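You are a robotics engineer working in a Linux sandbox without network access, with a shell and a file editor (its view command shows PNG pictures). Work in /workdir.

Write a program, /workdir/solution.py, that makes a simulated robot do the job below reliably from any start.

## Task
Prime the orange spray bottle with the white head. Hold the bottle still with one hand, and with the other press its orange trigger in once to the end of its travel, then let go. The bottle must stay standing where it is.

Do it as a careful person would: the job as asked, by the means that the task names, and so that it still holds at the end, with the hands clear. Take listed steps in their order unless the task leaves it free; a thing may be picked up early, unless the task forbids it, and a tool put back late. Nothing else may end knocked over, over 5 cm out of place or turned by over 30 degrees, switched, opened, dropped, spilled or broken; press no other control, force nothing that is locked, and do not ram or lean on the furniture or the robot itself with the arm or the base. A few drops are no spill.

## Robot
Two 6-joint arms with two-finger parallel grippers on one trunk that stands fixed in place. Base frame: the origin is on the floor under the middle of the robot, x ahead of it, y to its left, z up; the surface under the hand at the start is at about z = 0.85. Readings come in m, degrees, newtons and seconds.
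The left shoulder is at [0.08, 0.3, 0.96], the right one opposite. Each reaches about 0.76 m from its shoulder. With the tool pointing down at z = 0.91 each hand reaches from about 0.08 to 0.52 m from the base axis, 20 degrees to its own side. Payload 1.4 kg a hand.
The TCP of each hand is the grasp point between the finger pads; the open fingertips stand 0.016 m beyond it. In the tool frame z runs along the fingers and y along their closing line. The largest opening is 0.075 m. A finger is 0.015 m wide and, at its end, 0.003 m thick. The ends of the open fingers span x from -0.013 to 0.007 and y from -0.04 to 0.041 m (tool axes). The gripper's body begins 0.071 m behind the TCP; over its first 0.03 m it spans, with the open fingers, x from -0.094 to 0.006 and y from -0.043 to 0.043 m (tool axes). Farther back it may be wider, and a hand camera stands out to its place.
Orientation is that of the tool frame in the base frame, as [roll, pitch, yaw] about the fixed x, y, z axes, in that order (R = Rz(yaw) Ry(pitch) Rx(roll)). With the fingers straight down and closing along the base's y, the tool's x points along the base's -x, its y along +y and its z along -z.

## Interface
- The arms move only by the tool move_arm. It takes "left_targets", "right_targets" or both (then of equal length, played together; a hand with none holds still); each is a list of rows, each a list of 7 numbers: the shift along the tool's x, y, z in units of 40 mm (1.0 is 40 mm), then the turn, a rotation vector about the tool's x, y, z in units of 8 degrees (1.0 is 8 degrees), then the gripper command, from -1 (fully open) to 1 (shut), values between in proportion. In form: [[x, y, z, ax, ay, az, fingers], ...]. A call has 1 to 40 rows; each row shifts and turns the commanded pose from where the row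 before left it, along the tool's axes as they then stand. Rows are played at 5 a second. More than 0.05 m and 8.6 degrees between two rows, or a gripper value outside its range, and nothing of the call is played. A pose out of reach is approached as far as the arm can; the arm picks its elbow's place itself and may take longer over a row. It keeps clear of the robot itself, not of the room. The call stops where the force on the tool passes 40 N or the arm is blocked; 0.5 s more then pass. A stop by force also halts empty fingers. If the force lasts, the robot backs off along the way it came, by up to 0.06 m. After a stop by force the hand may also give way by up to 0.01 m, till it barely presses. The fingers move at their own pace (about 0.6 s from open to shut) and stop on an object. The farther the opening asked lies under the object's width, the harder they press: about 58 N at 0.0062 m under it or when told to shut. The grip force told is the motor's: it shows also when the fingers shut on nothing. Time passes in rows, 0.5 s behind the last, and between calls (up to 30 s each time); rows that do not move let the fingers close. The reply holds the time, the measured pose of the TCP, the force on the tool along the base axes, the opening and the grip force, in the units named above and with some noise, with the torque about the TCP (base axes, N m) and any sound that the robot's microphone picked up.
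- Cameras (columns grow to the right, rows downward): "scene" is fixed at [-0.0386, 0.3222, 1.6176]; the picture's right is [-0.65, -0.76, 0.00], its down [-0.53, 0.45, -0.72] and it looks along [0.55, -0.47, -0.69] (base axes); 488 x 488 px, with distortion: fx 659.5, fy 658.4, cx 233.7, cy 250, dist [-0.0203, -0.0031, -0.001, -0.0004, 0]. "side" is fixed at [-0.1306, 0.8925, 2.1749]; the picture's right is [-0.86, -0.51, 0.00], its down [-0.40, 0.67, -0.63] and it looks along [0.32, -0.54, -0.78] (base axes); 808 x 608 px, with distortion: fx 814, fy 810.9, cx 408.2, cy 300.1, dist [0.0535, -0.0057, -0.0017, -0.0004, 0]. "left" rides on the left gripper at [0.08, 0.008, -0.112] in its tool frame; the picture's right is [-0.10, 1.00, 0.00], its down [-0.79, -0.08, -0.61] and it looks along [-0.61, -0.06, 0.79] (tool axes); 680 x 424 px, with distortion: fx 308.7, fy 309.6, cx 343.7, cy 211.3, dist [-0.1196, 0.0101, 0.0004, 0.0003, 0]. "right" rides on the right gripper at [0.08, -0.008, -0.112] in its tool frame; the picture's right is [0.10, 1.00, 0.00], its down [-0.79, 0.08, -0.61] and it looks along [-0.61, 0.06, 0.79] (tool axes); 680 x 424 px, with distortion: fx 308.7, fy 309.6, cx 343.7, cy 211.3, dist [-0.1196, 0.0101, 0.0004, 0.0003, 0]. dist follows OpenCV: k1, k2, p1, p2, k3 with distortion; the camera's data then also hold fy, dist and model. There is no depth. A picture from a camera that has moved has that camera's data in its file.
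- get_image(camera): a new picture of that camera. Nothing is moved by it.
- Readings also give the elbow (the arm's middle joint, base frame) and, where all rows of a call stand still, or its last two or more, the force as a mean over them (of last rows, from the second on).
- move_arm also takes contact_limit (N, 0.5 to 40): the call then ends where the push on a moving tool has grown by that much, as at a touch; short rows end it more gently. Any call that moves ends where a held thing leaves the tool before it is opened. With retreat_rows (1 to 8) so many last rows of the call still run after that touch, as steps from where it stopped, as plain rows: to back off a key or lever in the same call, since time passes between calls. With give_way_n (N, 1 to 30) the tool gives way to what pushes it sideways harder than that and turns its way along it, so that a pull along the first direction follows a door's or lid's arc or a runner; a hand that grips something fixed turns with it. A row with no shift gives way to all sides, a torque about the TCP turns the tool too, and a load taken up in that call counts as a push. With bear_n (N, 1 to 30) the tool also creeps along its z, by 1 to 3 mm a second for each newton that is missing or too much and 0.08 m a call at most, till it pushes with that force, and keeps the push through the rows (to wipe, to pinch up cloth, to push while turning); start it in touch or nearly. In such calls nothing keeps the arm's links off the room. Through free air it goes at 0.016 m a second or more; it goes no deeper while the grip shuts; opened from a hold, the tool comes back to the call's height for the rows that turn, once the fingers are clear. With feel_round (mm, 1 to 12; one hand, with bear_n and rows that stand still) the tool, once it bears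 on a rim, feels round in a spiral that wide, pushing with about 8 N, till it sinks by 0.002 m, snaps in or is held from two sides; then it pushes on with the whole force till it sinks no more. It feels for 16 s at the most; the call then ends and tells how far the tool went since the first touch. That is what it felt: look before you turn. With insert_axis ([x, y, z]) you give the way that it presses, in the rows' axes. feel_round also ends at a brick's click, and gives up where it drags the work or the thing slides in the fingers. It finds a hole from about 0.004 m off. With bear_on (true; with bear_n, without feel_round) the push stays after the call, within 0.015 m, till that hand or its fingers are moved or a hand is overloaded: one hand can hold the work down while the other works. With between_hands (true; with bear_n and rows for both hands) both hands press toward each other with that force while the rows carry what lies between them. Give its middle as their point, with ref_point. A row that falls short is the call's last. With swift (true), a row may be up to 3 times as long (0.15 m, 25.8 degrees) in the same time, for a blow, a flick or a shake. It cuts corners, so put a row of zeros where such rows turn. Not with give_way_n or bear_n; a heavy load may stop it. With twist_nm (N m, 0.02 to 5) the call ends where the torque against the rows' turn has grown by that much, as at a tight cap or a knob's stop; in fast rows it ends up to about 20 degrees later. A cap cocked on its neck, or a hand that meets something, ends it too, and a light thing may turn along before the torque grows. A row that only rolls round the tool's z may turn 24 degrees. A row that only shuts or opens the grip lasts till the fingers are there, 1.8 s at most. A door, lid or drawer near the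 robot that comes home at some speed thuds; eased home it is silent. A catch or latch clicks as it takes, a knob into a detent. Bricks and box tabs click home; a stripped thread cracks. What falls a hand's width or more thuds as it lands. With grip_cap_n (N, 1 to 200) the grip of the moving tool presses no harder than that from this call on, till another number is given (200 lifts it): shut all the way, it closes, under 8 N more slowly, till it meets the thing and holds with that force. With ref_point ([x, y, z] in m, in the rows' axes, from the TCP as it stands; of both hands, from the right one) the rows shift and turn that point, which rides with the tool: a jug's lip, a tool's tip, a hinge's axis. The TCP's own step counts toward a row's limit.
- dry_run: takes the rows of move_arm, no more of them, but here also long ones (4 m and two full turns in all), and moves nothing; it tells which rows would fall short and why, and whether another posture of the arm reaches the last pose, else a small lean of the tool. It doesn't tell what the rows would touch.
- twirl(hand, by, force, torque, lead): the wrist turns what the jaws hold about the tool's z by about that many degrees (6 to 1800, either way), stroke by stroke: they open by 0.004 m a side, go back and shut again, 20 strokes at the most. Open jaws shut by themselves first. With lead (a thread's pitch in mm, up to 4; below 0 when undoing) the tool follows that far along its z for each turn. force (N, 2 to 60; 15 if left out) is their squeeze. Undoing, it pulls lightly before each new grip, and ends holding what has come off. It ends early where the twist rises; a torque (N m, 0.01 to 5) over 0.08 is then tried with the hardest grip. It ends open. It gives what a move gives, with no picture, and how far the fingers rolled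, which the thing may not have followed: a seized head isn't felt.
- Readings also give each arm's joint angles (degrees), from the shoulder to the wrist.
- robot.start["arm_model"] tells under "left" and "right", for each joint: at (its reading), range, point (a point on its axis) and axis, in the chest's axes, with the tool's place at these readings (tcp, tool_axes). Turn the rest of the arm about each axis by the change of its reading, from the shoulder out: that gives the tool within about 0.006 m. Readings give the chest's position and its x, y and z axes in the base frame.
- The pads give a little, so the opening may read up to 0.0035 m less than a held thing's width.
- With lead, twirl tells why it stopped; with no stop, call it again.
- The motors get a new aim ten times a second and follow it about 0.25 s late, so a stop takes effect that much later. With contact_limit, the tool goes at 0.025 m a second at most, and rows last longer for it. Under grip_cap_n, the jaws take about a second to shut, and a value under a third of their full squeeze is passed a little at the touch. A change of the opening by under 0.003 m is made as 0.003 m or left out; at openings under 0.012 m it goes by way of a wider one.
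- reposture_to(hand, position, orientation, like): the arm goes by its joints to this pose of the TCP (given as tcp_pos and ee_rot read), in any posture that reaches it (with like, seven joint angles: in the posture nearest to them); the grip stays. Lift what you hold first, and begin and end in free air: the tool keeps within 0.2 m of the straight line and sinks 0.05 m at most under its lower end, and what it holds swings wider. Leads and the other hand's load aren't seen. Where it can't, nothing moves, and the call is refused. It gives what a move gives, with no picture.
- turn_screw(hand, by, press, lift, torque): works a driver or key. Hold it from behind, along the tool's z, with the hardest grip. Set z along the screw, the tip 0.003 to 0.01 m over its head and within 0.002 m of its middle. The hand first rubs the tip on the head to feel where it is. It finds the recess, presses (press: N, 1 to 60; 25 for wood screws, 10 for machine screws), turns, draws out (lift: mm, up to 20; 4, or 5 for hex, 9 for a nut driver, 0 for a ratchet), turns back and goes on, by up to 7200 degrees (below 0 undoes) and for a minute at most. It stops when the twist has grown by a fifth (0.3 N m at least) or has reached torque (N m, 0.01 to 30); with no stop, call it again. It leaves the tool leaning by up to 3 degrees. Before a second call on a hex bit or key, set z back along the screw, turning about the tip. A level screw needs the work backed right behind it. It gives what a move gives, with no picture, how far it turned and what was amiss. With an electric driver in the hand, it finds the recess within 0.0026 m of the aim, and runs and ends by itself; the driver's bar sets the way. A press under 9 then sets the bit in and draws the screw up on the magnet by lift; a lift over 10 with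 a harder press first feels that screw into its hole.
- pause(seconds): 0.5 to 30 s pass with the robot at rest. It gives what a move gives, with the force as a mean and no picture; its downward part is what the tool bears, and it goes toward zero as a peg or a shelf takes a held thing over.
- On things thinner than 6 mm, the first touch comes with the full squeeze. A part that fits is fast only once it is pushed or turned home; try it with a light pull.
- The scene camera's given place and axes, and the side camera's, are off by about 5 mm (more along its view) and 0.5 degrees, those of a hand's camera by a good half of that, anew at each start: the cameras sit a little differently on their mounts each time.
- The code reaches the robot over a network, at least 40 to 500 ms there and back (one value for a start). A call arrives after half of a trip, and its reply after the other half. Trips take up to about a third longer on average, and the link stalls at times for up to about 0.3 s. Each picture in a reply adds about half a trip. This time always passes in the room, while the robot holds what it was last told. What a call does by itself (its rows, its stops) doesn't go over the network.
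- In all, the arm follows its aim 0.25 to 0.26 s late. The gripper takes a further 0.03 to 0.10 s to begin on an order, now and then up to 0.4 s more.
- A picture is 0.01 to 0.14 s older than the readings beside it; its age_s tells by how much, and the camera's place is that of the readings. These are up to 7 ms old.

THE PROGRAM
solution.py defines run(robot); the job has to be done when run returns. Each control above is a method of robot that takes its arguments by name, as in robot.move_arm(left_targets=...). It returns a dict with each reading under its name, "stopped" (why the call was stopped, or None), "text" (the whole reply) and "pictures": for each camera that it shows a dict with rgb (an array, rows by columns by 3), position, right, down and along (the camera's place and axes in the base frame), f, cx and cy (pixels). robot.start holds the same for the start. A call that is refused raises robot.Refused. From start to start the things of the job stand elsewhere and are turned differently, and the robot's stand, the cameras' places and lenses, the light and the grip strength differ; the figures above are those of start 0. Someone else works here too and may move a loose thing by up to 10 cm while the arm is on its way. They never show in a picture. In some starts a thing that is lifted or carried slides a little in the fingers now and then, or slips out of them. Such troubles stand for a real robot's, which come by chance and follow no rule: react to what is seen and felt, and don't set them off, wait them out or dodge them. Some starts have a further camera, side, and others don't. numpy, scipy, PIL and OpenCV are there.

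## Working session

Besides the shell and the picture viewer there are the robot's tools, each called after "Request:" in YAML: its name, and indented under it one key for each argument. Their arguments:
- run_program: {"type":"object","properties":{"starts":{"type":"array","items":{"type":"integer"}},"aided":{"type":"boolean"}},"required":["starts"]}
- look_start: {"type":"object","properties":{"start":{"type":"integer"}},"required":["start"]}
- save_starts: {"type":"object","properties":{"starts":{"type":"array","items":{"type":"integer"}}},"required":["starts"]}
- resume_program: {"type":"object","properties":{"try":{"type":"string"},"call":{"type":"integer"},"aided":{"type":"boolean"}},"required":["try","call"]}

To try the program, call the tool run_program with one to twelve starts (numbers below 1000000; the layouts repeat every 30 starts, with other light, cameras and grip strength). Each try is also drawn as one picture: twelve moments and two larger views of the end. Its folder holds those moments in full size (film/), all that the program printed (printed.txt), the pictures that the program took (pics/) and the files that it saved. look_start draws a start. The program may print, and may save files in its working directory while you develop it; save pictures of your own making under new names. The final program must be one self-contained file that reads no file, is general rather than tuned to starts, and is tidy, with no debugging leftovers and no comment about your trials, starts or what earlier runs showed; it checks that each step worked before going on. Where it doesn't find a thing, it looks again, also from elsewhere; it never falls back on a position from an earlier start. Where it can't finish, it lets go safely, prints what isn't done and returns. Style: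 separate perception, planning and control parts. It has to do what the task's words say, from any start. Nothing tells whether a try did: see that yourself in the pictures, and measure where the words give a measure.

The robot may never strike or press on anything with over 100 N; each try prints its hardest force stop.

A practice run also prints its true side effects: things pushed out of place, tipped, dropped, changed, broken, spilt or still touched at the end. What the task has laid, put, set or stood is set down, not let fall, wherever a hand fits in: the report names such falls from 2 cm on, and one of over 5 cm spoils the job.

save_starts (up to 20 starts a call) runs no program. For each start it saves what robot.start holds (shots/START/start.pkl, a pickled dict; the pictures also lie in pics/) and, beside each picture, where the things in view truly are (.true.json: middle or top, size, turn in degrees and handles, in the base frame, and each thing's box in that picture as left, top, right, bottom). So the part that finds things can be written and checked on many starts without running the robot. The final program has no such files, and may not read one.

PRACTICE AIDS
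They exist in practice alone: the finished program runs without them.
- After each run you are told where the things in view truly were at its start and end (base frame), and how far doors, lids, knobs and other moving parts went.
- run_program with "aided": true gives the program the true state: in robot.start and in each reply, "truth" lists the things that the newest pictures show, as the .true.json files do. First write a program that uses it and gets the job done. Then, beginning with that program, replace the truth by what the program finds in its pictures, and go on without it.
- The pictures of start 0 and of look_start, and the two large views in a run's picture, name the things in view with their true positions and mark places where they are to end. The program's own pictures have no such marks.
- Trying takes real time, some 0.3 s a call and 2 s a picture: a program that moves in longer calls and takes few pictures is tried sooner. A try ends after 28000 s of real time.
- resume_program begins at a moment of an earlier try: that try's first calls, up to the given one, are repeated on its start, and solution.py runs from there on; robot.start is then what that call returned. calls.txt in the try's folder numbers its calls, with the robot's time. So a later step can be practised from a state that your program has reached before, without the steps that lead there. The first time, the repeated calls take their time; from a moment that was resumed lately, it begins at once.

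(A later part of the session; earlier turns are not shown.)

```bash
cd /workdir; sed -n 1,520p solution.py
```

```text
"""Prime a trigger spray bottle: one hand holds its head, the other squeezes the trigger.

The squeezing hand closes one finger on the trigger and the other on the back of the
collar, as a person's hand does, so that the stroke does not push the bottle over.

Parts: geometry, shapes, perception, planning, control, job.
Lengths are in metres and angles in degrees, except that shapes are written in millimetres.
"""
from contextlib import suppress
from dataclasses import dataclass
from functools import lru_cache
from itertools import product

import cv2
import numpy as np
from scipy.optimize import minimize
from scipy.spatial import ConvexHull, cKDTree
from scipy.spatial.transform import Rotation

MM = 1e-3
BENCH_Z = 0.85
HANDS = ("left", "right")
UP = np.array([0.0, 0.0, 1.0])


# ---------------------------------------------------------------------------- geometry

def grid(*axes):
    return np.array(list(product(*axes)), float)


def pose(axes=np.eye(3), place=(0, 0, 0)):
    """4 x 4 pose(s) from rotation(s) and position(s)."""
    axes, place = np.asarray(axes, float), np.asarray(place, float)
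    out = np.zeros(np.broadcast_shapes(axes.shape[:-2], place.shape[:-1]) + (4, 4))
    out[..., :3, :3], out[..., :3, 3], out[..., 3, 3] = axes, place, 1
    return out


def shift(x=0.0, y=0.0, z=0.0):
    return pose(place=(x, y, z))


def inverse(frame):
    return np.linalg.inv(frame)


def carry(frame, points):
    """Points given in a frame (or in each of many frames), seen from its parent."""
    return points @ np.swapaxes(frame[..., :3, :3], -1, -2) + frame[..., None, :3, 3]


def turn(vector):
    return Rotation.from_rotvec(vector, degrees=True).as_matrix()


def turn_of(axes):
    return Rotation.from_matrix(axes).as_rotvec(degrees=True)


def unit(vectors):
    return vectors / np.maximum(np.linalg.norm(vectors, axis=-1, keepdims=True), 1e-12)


def blend(a, b, share):
    """The pose that lies this share of the way from a to b."""
    axes = turn(share * turn_of(b[:3, :3] @ a[:3, :3].T)) @ a[:3, :3]
    return pose(axes, a[:3, 3] + share * (b[:3, 3] - a[:3, 3]))


def apart(a, b):
    """Distance and angle between two poses."""
    return np.linalg.norm(a[:3, 3] - b[:3, 3]), np.linalg.norm(turn_of(a[:3, :3] @ b[:3, :3].T))


def line(a, b, step):
    """Poses that lead straight from a to b, at most a step and a few degrees apart."""
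    distance, angle = apart(a, b)
    count = int(max(distance / step, angle / 4)) + 1
    return np.array([blend(a, b, (i + 1) / count) for i in range(count)])


def tool_axes(heading, pitch, roll):
    """Fingers toward a heading and pitched down; at roll 0 the camera hangs below them."""
    level = np.array([[0, 0, 1], [0, 1, 0], [-1, 0, 0]])
    return turn([0, 0, heading]) @ turn([0, pitch, 0]) @ level @ turn([0, 0, roll])


# ------------------------------------------------------------------------------ shapes

ORANGE, WHITE, DARK = range(3)


def subdivide(mesh, axis, step, closed=False):
    """Insert lines along one axis of a mesh until neighbours lie within a step of each other."""
    mesh = np.moveaxis(mesh, axis, 0)
    ends = np.roll(mesh, -1, 0) if closed else mesh[1:]
    lines = []
    for a, b in zip(mesh, ends):
        count = max(1, int(np.ceil(np.linalg.norm(b - a, axis=-1).max() / step)))
        lines += [a + (b - a) * i / count for i in range(count)]
    return np.moveaxis(np.array(lines if closed else lines + [mesh[-1]]), 0, axis)


class Part:
    """A closed surface lofted through rings of corners (mm)."""

    def __init__(self, colour, rings, breaks=(), step=4.0):
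        """breaks: the rings at which the part divides into nearly convex pieces."""
        rings = np.array(rings, float)
        self.colour = colour
        bounds = [0, *breaks, len(rings) - 1]
        self.pieces = [np.unique(ConvexHull(rings[a:b + 1].reshape(-1, 3) * MM).equations.round(6), axis=0)
                       for a, b in zip(bounds, bounds[1:])]
        caps = [np.broadcast_to(ring.mean(0), (1,) + ring.shape) for ring in rings[[0, -1]]]
        mesh = np.concatenate([caps[0], rings, caps[1]])
        mesh = subdivide(subdivide(mesh, 0, step), 1, step, closed=True) * MM
        beside = np.roll(mesh, -1, 1)
        faces = np.cross(beside[1:] - mesh[:-1], mesh[1:] - beside[:-1])
        centres = (mesh[1:] + mesh[:-1] + beside[1:] + beside[:-1]) / 4
        faces = unit(faces * np.sign((faces * centres).sum()))

        def both(lengthwise, around):
            return np.vstack([lengthwise.reshape(-1, 3), around.reshape(-1, 3)])

        self.edges = both((mesh[1:] + mesh[:-1]) / 2, ((mesh + beside) / 2)[1:-1])
        self.edge_faces = both(faces, faces[1:]), both(np.roll(faces, 1, 1), faces[:-1])
        self.points = thinned(mesh.reshape(-1, 3), 0.6 * step * MM)

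    def outline(self, eye):
        """Edge points on the silhouette as seen from an eye, with their outward normals."""
        first, second = self.edge_faces
        a, b = ((first * (self.edges - eye)).sum(1), (second * (self.edges - eye)).sum(1))
        on = a * b < 0
        return self.edges[on], unit(abs(b[on, None]) * first[on] + abs(a[on, None]) * second[on])

    def hides(self, points, eye, swell):
        """Which points lie behind or inside this part, grown by swell, as seen from an eye."""
        hidden = np.zeros(len(points), bool)
        for planes in self.pieces:
            outside = planes[:, :3] @ eye + planes[:, 3] - np.reshape(swell, (-1, 1))
            rate = (points - eye) @ planes[:, :3].T + 1e-12
            crossing = -outside / rate
            enter = np.where(rate < 0, crossing, 0).max(1)
            hidden |= enter < np.where(rate > 0, crossing, 1).min(1).clip(max=1)
        return hidden


def thinned(points, cell):
    return points[np.unique(np.round(points / cell), axis=0, return_index=True)[1]]


def scattered(points, count):
    """So many of the points as far from each other as can be, the outermost first."""
    chosen, gaps = [], np.linalg.norm(points - points.mean(0), axis=1) + 1
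    for _ in range(count):
        chosen.append(points[gaps.argmax()])
        gaps = np.minimum(gaps, np.linalg.norm(points - chosen[-1], axis=1))
    return np.array(chosen)


def oval(z, long, short=None, squareness=2.0, corners=32):
    angle = np.arange(corners) * 2 * np.pi / corners
    c, s = np.cos(angle), np.sin(angle)
    reach = (abs(c) ** squareness + abs(s) ** squareness) ** (-1 / squareness)
    return np.c_[long * reach * c, (short or long) * reach * s, np.full(corners, z)]


def slice_across(x, low, high, half, bevel):
    """An upright bevelled rectangle at x."""
    side = [(half - bevel, low), (half, low + bevel), (half, high - bevel), (half - bevel, high)]
    return [(x, y, z) for y, z in side + [(-y, z) for y, z in side[::-1]]]


def rectangle(z, xs, ys):
    return [(xs[0], ys[0], z), (xs[1], ys[0], z), (xs[1], ys[1], z), (xs[0], ys[1], z)]


# The bottle's frame: origin in the middle of its foot, x toward the nozzle, z up.
TRIGGER_PIVOT = np.array([35.5, 0.0, 203.0])
TRIGGER_TRAVEL = 20.0
HEAD_WIDTH = 0.024
PRESSED_SPAN = (0.038, 0.057)    # least and most from the back of the neck to the pressed trigger's face
NECK = np.array([0.0, 0.0, 0.17])


@lru_cache(None)
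def trigger_shape(angle):
    rings = np.array([rectangle(z, xs, (-6.8, 6.8)) for z, xs in
                      ((200.2, (31.8, 41.2)), (175, (40, 47.4)), (155, (39, 44.3)))])
    return Part(ORANGE, (rings - TRIGGER_PIVOT) @ turn([0, angle, 0]).T + TRIGGER_PIVOT, (1,), step=3.0)


BOTTLE = {
    "body": Part(ORANGE, [oval(*ring) for ring in (
        (0, 37.5, 23.2, 2.8), (4, 40, 26, 2.8), (70, 40.8, 26, 2.8), (80, 40, 25.2, 2.8), (90, 36.8, 23.2, 2.65),
        (100, 31.8, 20.6, 2.5), (115, 24.3, 18.6, 2.4), (125, 19.5, 17.6), (135, 14.4), (145, 13.6), (165, 13.6))],
        (6, 7, 8)),
    "collar": Part(ORANGE, [oval(162.7, 16.5), oval(180.8, 16.5)], step=3.0),
    "stem": Part(ORANGE, [oval(179, 11), oval(195, 11)], step=3.0),
    "head": Part(WHITE, [slice_across(*cut) for cut in (
        (-39.2, 184.5, 187.7, 11.5, 1), (-35, 180.7, 204, 12.1, 2.1), (-31, 182.3, 215, 12.1, 2.1),
        (-26, 185.2, 219.6, 12.1, 2.1), (-18, 191, 222.1, 12.1, 2.1), (12, 193.5, 223.7, 12.1, 2.1),
        (43, 203, 225, 12.1, 2.1), (44.4, 204.4, 223.5, 10.6, 1))], (4,), step=3.0),
    "nozzle": Part(ORANGE, [slice_across(x, 206.3, 222, 7.7, 1) for x in (44, 59)], step=3.0),
    "trigger": trigger_shape(0.0),
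}
COARSE_BOTTLE = cKDTree(thinned(np.vstack([part.points for part in BOTTLE.values()]), 0.008))


def neck_of(bottle):
    return carry(bottle, NECK[None])[0]


def bottle_parts(angle=0.0):
    return list({**BOTTLE, "trigger": trigger_shape(angle)}.values())


# The hand, in its tool frame. A finger is a wedge with one straight edge, on the camera's side.
OPEN = 0.075
FINGER_CUTS = (  # z, x of the slanted back, y of the inner and the outer face from the pad
    (16, -4.5, 0.1, 2.9), (8, -13, 0.1, 4.2), (-12, -30, 1, 8.1),
    (-35, -54, 3.3, 18), (-55, -92, 3, 25), (-68, -94, 3, 25))
FINGER_EDGE = 6
PALM = [
    Part(DARK, [rectangle(z, (-94, 6), (-43, 43)) for z in (-63, -101)], step=6.0),
    Part(DARK, [oval(z, 29, corners=12) + [-44, 0, 0] for z in (-101, -190)], step=8.0),
    Part(DARK, [rectangle(z, (-20, 80), (-14, 14)) for z in (-115, -135)], step=8.0),
]
CAMERA_CASE = Part(DARK, [rectangle(z, (72, 102), (-20, 20)) for z in (-106, -138)], step=8.0)


@lru_cache(None)
def finger_shapes(opening, cuts=FINGER_CUTS, step=4.0):
    half = opening / MM / 2
    return [Part(DARK, [rectangle(z, (back, FINGER_EDGE), (side * (half + inner), side * (half + outer)))
                        for z, back, inner, outer in cuts], range(2, len(cuts) - 1), step) for side in (1, -1)]


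@lru_cache(None)
def hand_tree(opening):
    return cKDTree(np.vstack([part.points for part in finger_shapes(opening) + PALM + [CAMERA_CASE]]))


# -------------------------------------------------------------------------- perception

def ramp(values, none, full):
    return np.clip((values - none) / (full - none), 0, 1)


class View:
    """A picture with its camera and with the hands that may stand in its way."""

    def __init__(self, picture, mount_error=None, hands=()):
        """hands: for each its tool pose, its opening and how far it may be from there."""
        self.camera = camera_pose(picture) @ (np.eye(4) if mount_error is None else mount_error)
        self.eye = self.camera[:3, 3]
        self.focal = np.array([picture["f"], picture.get("fy", picture["f"])])
        self.centre = np.array([picture["cx"], picture["cy"]])
        self.distortion = picture.get("dist", np.zeros(5))
        self.size = np.array(picture["rgb"].shape[1::-1])
        self.hands = hands
        red, green, blue = cv2.split(cv2.GaussianBlur(picture["rgb"].astype(np.float32), (0, 0), 0.6) + 12)
        light, warmth = (red + green + blue) / 3, np.log(red / blue)
        self.tones = np.dstack([light, 1.8 * (red - green), 1.2 * (green - blue)])
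        white = ramp(warmth, 0.65, 0.35) * ramp(light, 70, 115)
        self.colours = np.dstack([ramp(warmth, 0.9, 1.35), white, ramp(light, 130, 80)])

    def project(self, points):
        local = (points - self.eye) @ self.camera[:3, :3]
        x, y = (np.clip(local[..., i] / np.maximum(local[..., 2], MM), -1.7, 1.7) for i in (0, 1))
        k1, k2, p1, p2, k3 = self.distortion
        r2 = x * x + y * y
        gain = 1 + r2 * (k1 + r2 * (k2 + r2 * k3)) + 2 * p1 * y + 2 * p2 * x
        return np.stack([x * gain + p2 * r2, y * gain + p1 * r2], -1) * self.focal + self.centre

    def pixels_per_mm(self, point):
        return self.focal[0] * MM / np.linalg.norm(point - self.eye)

    def outline(self, parts, frame, spacing):
        """Silhouette points of a thing that are in sight, a few pixels apart, with their normals and colours."""
        eye = carry(inverse(frame), self.eye[None])[0]
        found = [part.outline(eye) for part in parts]
        points, normals = (np.vstack(column) for column in zip(*found))
        owner = np.repeat(np.arange(len(parts)), [len(edge) for edge, _ in found])
        pixels = self.project(carry(frame, points))
        keep = np.unique(np.c_[owner, np.round(pixels / spacing)], axis=0, return_index=True)[1]
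        keep = keep[((pixels[keep] > 4) & (pixels[keep] < self.size - 5)).all(1)]
        for number, part in enumerate(parts):
            keep = keep[~part.hides(points[keep], eye, np.where(owner[keep] == number, -0.8, 0.4) * MM)]
        for tool, opening, doubt in self.hands:
            to_tool = inverse(tool) @ frame
            for part in finger_shapes(round(opening, 3)) + PALM[:1]:
                keep = keep[~part.hides(carry(to_tool, points[keep]), carry(to_tool, eye[None])[0], doubt)]
        colours = np.array([part.colour for part in parts])[owner[keep]]
        return carry(frame, points[keep]), normals[keep] @ frame[:3, :3].T, colours

    def camouflaged(self, parts, frame, points, normals, colours):
        """Which outline points have a part of their own colour behind them."""
        to_frame = inverse(frame)
        behind = carry(to_frame, self.eye + 2 * (points + 2 * MM * normals - self.eye))
        eye = carry(to_frame, self.eye[None])[0]
        return np.any([(colours == part.colour) & part.hides(behind, eye, 0) for part in parts], 0)

    def find_edges(self, points, normals, colours, reach):
        """For each outline point: its normal in the picture, the pixels to the best edge along it, its weight."""
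        pixels = self.project(points)
        across = unit(self.project(points + 0.1 * MM * normals) - pixels)
        steps = np.arange(-reach - 2.5, reach + 2.6, 0.5)
        lines = pixels[:, None] + across[:, None] * steps[:, None]
        along = (across[:, ::-1] * [1, -1])[:, None]
        tones = np.mean([sample(self.tones, lines + a * along) for a in (-1.5, 0, 1.5)], 0)
        contrast = np.linalg.norm(tones[:, 7:-3] - tones[:, 3:-7], axis=-1) / (tones[..., :1].mean(1) + 30)
        before, peak, after = contrast[:, :-2], contrast[:, 1:-1], contrast[:, 2:]
        offsets = steps[6:-6] + np.clip(0.25 * (before - after) / (before - 2 * peak + after - 1e-9), -0.25, 0.25)
        inside = sample(self.colours, lines[:, 1:-11])[np.arange(len(points)), :, colours]
        nearness = np.exp(-0.5 * (offsets / reach) ** 2)
        merit = (peak >= np.maximum(before, after)) * peak * (0.3 + 0.7 * inside) * nearness
        best = np.arange(len(points)), merit.argmax(1)
        return across, offsets[best], ramp(peak[best], 0.03, 0.15) * (merit[best] > 0)


def camera_pose(picture):
    axes = np.array([picture[name] for name in ("right", "down", "along")]).T
    return pose(Rotation.from_matrix(axes).as_matrix(), picture["position"])


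def sample(image, pixels):
    return cv2.remap(image, pixels.astype(np.float32), None, cv2.INTER_LINEAR)


def nudged(frame, pivot, change):
    """A frame shifted (mm) and turned (degrees) about a point of its own, along the base axes."""
    centre = carry(frame, pivot[None])[0]
    return pose(turn(change[3:]), centre + change[:3] * MM) @ pose(place=-centre) @ frame


def spread(*deviations):
    """The covariance of a nudge."""
    return np.diag(np.square(deviations, dtype=float))


@dataclass
class Belief:
    frame: np.ndarray
    doubt: np.ndarray       # covariance of a nudge of the frame
    support: float = 0.0    # share of the outline that lies on edges in the picture

    def loosened(self, mm, degrees):
        return Belief(self.frame, self.doubt + spread(*[mm] * 3, *[degrees] * 3))


def fit(view, parts, pivot, prior, reaches, change=np.zeros(6)):
    """Draw a thing's outline onto the picture's edges, searching so many pixels far in each round."""
    stiffness = firmness = np.linalg.inv(prior.doubt)
    for reach in reaches:
        frame = nudged(prior.frame, pivot, change)
        points, normals, colours = view.outline(parts, frame, 3.0)
        if len(points) < 30:
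            return Belief(prior.frame, prior.doubt)
        slack = np.clip(0.6 * view.pixels_per_mm(points.mean(0)), 1, 1.5)
        across, offsets, weights = view.find_edges(points, normals, colours, reach * slack)
        pixels = view.project(points)
        slopes = np.array([((view.project(points + step) - pixels) * across).sum(1) for step in np.eye(3) * MM]).T
        slopes = np.c_[slopes, np.radians(np.cross(points - carry(frame, pivot[None]), slopes) / MM)]
        step = np.zeros(6)
        for _ in range(6):
            trust = weights / (1 + ((offsets - slopes @ step) / (reach * slack / 3)) ** 2) / 2.0 ** 2
            firmness = stiffness + slopes.T * trust @ slopes
            step = np.linalg.solve(firmness, slopes.T * trust @ offsets - stiffness @ change)
        change = change + step
    expected = np.where(view.camouflaged(parts, frame, points, normals, colours), 0.2, 1)
    support = np.average(weights * (abs(offsets - slopes @ step) < slack), weights=expected)
    return Belief(nudged(prior.frame, pivot, change), np.linalg.inv(firmness), support)


def likeness(view, bottle, shifts):
    """For each shift of the bottle, how much more the inside of its outline has its colours than the outside."""
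    scale = view.pixels_per_mm(neck_of(bottle))
    points, normals, colours = view.outline(bottle_parts(), bottle, 5 * scale)
    if len(points) < 30:
        return np.zeros(len(shifts))
    inside, outside = (sample(view.colours, view.project(points + side * 3 * MM * normals + shifts[:, None]))
                       [:, np.arange(len(points)), colours] for side in (-1, 1))
    weights = ramp(points[:, 2] - bottle[2, 3], -0.05, 0.16)
    return (inside - 0.8 * outside) @ weights / weights.sum()


def head_spots(view, count=6):
    """Places on the bench over which something small and white stands above something orange."""
    xs, ys = np.arange(0.3, 0.8, 0.005), np.arange(-0.45, 0.45, 0.005)
    feet = grid(xs, ys, [BENCH_Z]).reshape(len(xs), len(ys), 3)
    scale = view.pixels_per_mm(feet.mean((0, 1)) + NECK)
    white = cv2.GaussianBlur(view.colours[..., WHITE], (0, 0), 3 * scale)
    disc = cv2.getStructuringElement(cv2.MORPH_ELLIPSE, (int(60 * scale) | 1,) * 2)
    small = cv2.morphologyEx(white, cv2.MORPH_TOPHAT, disc)
    orange = np.mean([sample(view.colours[..., ORANGE].copy(), view.project(feet + z * UP))
                      for z in np.arange(0.09, 0.17, 0.01)], 0)
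    score = cv2.GaussianBlur(sample(small, view.project(feet + 0.21 * UP)) * (0.2 + orange), (0, 0), 1.5)
    peaks = (score == cv2.dilate(score, np.ones((9, 9)))) & (score > 0.05)
    return feet[peaks][np.argsort(-score[peaks])[:count]]


def search(view, guesses, shifts, doubt, reaches, tries):
    """The best fit of the bottle among some guesses at its pose, each shifted about; None if it isn't there."""
    scores = [likeness(view, guess, shifts) for guess in guesses]
    found = []
    for i in np.argsort([-score.max() for score in scores])[:tries]:
        start = Belief(pose(place=shifts[scores[i].argmax()]) @ guesses[i], doubt)
        found.append(fit(view, bottle_parts(), NECK, start, reaches))
    found = [belief for belief in found if convincing(view, belief)]
    return max(found, key=lambda belief: belief.support, default=None)


def convincing(view, belief):
    """Whether both the edges and the colours in a picture bear out a fit."""
    return belief.support > 0.45 and belief.support + likeness(view, belief.frame, np.zeros((1, 3)))[0] > 1.1


def search_bench(view):
    """Seek the bottle all over the bench in a picture from a fixed camera."""
    guesses = [pose(turn(heading * UP), foot) for foot, heading in product(head_spots(view), range(0, 360, 12))]
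    shifts = grid(*[range(-24, 25, 4)] * 2, [0]) * MM
    return search(view, guesses, shifts, spread(8, 8, 0.5, 0.5, 0.5, 10), (4, 3, 2, 2), 3)


def search_near(view, guess, depths=range(-30, 31, 15), headings=(-8, 0, 8)):
    """Seek the bottle around a guess in a picture from a hand, whose own place is known only roughly."""
    sight = unit(neck_of(guess) - view.eye)
    across = unit(np.cross(sight, view.camera[:3, 1]))
    shifts = grid(*[range(-45, 46, 3)] * 2) * MM @ [across, np.cross(sight, across)]
    guesses = [nudged(guess, NECK, np.r_[depth * sight, heading * UP]) for depth, heading in product(depths, headings)]
    return search(view, guesses, shifts, spread(12, 12, 12, 4, 4, 7), (10, 6, 4, 3, 2, 2), 10)


def survey(view):
    """Seek the bottle all over the bench in a picture from a raised hand."""
    for foot in head_spots(view, 2):
        seen = search_near(view, pose(place=foot), range(-120, 121, 30), range(0, 360, 15))
        if seen is not None and seen.support > 0.7:
            heading = np.degrees(np.arctan2(seen.frame[1, 0], seen.frame[0, 0]))
            return Belief(pose(turn(heading * UP), [*neck_of(seen.frame)[:2], BENCH_Z]), seen.doubt)
    return None


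def track(view, prior):
    """Follow the bottle from where it was last seen; None if it has gone from there."""
    belief = fit(view, bottle_parts(), NECK, prior, (10, 6, 4, 2, 2))
    if belief.support < 0.7:
        belief = max(belief, search_near(view, prior.frame) or belief, key=lambda found: found.support)
    strayed = np.linalg.norm(neck_of(belief.frame) - neck_of(prior.frame)) / MM
    seen = belief.support > 0.6 or convincing(view, belief)
    return belief if seen and strayed < 15 + 2 * np.sqrt(prior.doubt[0, 0]) else None


def trigger_angle(view, prior):
    """How far the trigger is seen to be pressed in; None if it can't be made out."""
    rigid = [part for name, part in BOTTLE.items() if name != "trigger"]
    bottle = fit(view, rigid, NECK, prior, (10, 6, 4, 2, 2)).frame
    angles = np.arange(0.0, TRIGGER_TRAVEL + 1)
    scores = np.zeros(len(angles))
    for i, angle in enumerate(angles):
        points, normals, colours = view.outline(bottle_parts(angle), bottle, 2.0)
        local = carry(inverse(bottle), points)
        blade = (local[:, 0] > 0.019) & (local[:, 2] > 0.145) & (local[:, 2] < 0.18)
        if blade.sum() >= 10:
            _, offsets, weights = view.find_edges(points[blade], normals[blade], colours[blade], 4)
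            scores[i] = np.mean(weights / (1 + (offsets / 1.5) ** 2))
    return angles[scores.argmax()] if scores.max() > 0.5 else None


def mount_error(picture, tool, opening):
    """How a hand camera truly sits against its given place, from where it sees its own fingers."""
    view = View(picture)
    pivot = carry(inverse(tool), view.eye[None])[0]
    tips = finger_shapes(round(opening, 3), FINGER_CUTS[:4], 2.0)
    seen = fit(view, tips, pivot, Belief(tool, spread(3, 3, 3, 0.3, 0.3, 0.3)), (16, 12, 8, 4, 2, 2))
    return inverse(view.camera) @ tool @ inverse(seen.frame) @ view.camera if seen.support > 0.55 else None


# ---------------------------------------------------------------------------- planning

class Arm:
    """Kinematics and rough bulk of one arm: a turning base, three pitch joints, wrist yaw and roll."""

    JOINTS = [0, 1, 3, 4, 5, 6]
    LINK_RADIUS, HAND_RADIUS = 0.045, 0.004
    HAND_POINTS = scattered(hand_tree(OPEN).data, 100)

    def __init__(self, start, hand):
        model = start["arm_model"][hand]
        chest = pose(np.array(start["chest axes"]).T, start["chest position"])
        at = np.array(model["at"])[self.JOINTS]
        base, shoulder, elbow, bend, on_yaw, on_roll = carry(chest, np.array(model["point"])[self.JOINTS])
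        axes = np.array(model["axis"])[self.JOINTS] @ chest[:3, :3].T
        tool = chest @ pose(np.array(model["tool_axes"]).T, model["tcp"])
        wrist = on_roll + axes[5] * (axes[5] @ (on_yaw - on_roll))
        self.limits = np.array(model["range"])[self.JOINTS]
        self.base = np.r_[base[:2], shoulder[2]]
        self.offset = np.linalg.norm(shoulder - self.base)
        self.lengths = np.linalg.norm([elbow - shoulder, bend - elbow, wrist - bend], axis=1)
        self.wrist = carry(inverse(tool), wrist[None])[0] * [1, 0, 1]
        self.signs, self.zero = np.ones(6), np.zeros(6)
        self.signs[[0, 4, 5]] = np.sign([axes[0, 2], axes[4] @ np.cross(wrist - bend, axes[3]), axes[5] @ tool[:3, 2]])
        self.zero = at - self.joints(tool)[0]

    def joints(self, tools):
        """Joint angles for tool poses, and the degrees that remain to the nearest limit of each pose."""
        axes = tools[..., :3, :3]
        x, z = axes[..., 0], axes[..., 2]
        wrist = tools[..., :3, 3] + axes @ self.wrist - self.base
        swing = np.arctan2(wrist[..., 1], wrist[..., 0])
        out = np.stack([np.cos(swing), np.sin(swing), 0 * swing], -1)
        lean = np.arctan2((z * out).sum(-1), z[..., 2]) % (2 * np.pi)
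        yaw = np.arcsin((z * np.cross(UP, out)).sum(-1).clip(-1, 1))
        upper, fore, last = self.lengths
        far = np.hypot(wrist[..., 0], wrist[..., 1]) - self.offset - last * np.sin(lean)
        high = wrist[..., 2] - last * np.cos(lean)
        span = np.hypot(far, high)
        elbow = np.arccos(((span ** 2 - upper ** 2 - fore ** 2) / (2 * upper * fore)).clip(-1, 1))
```

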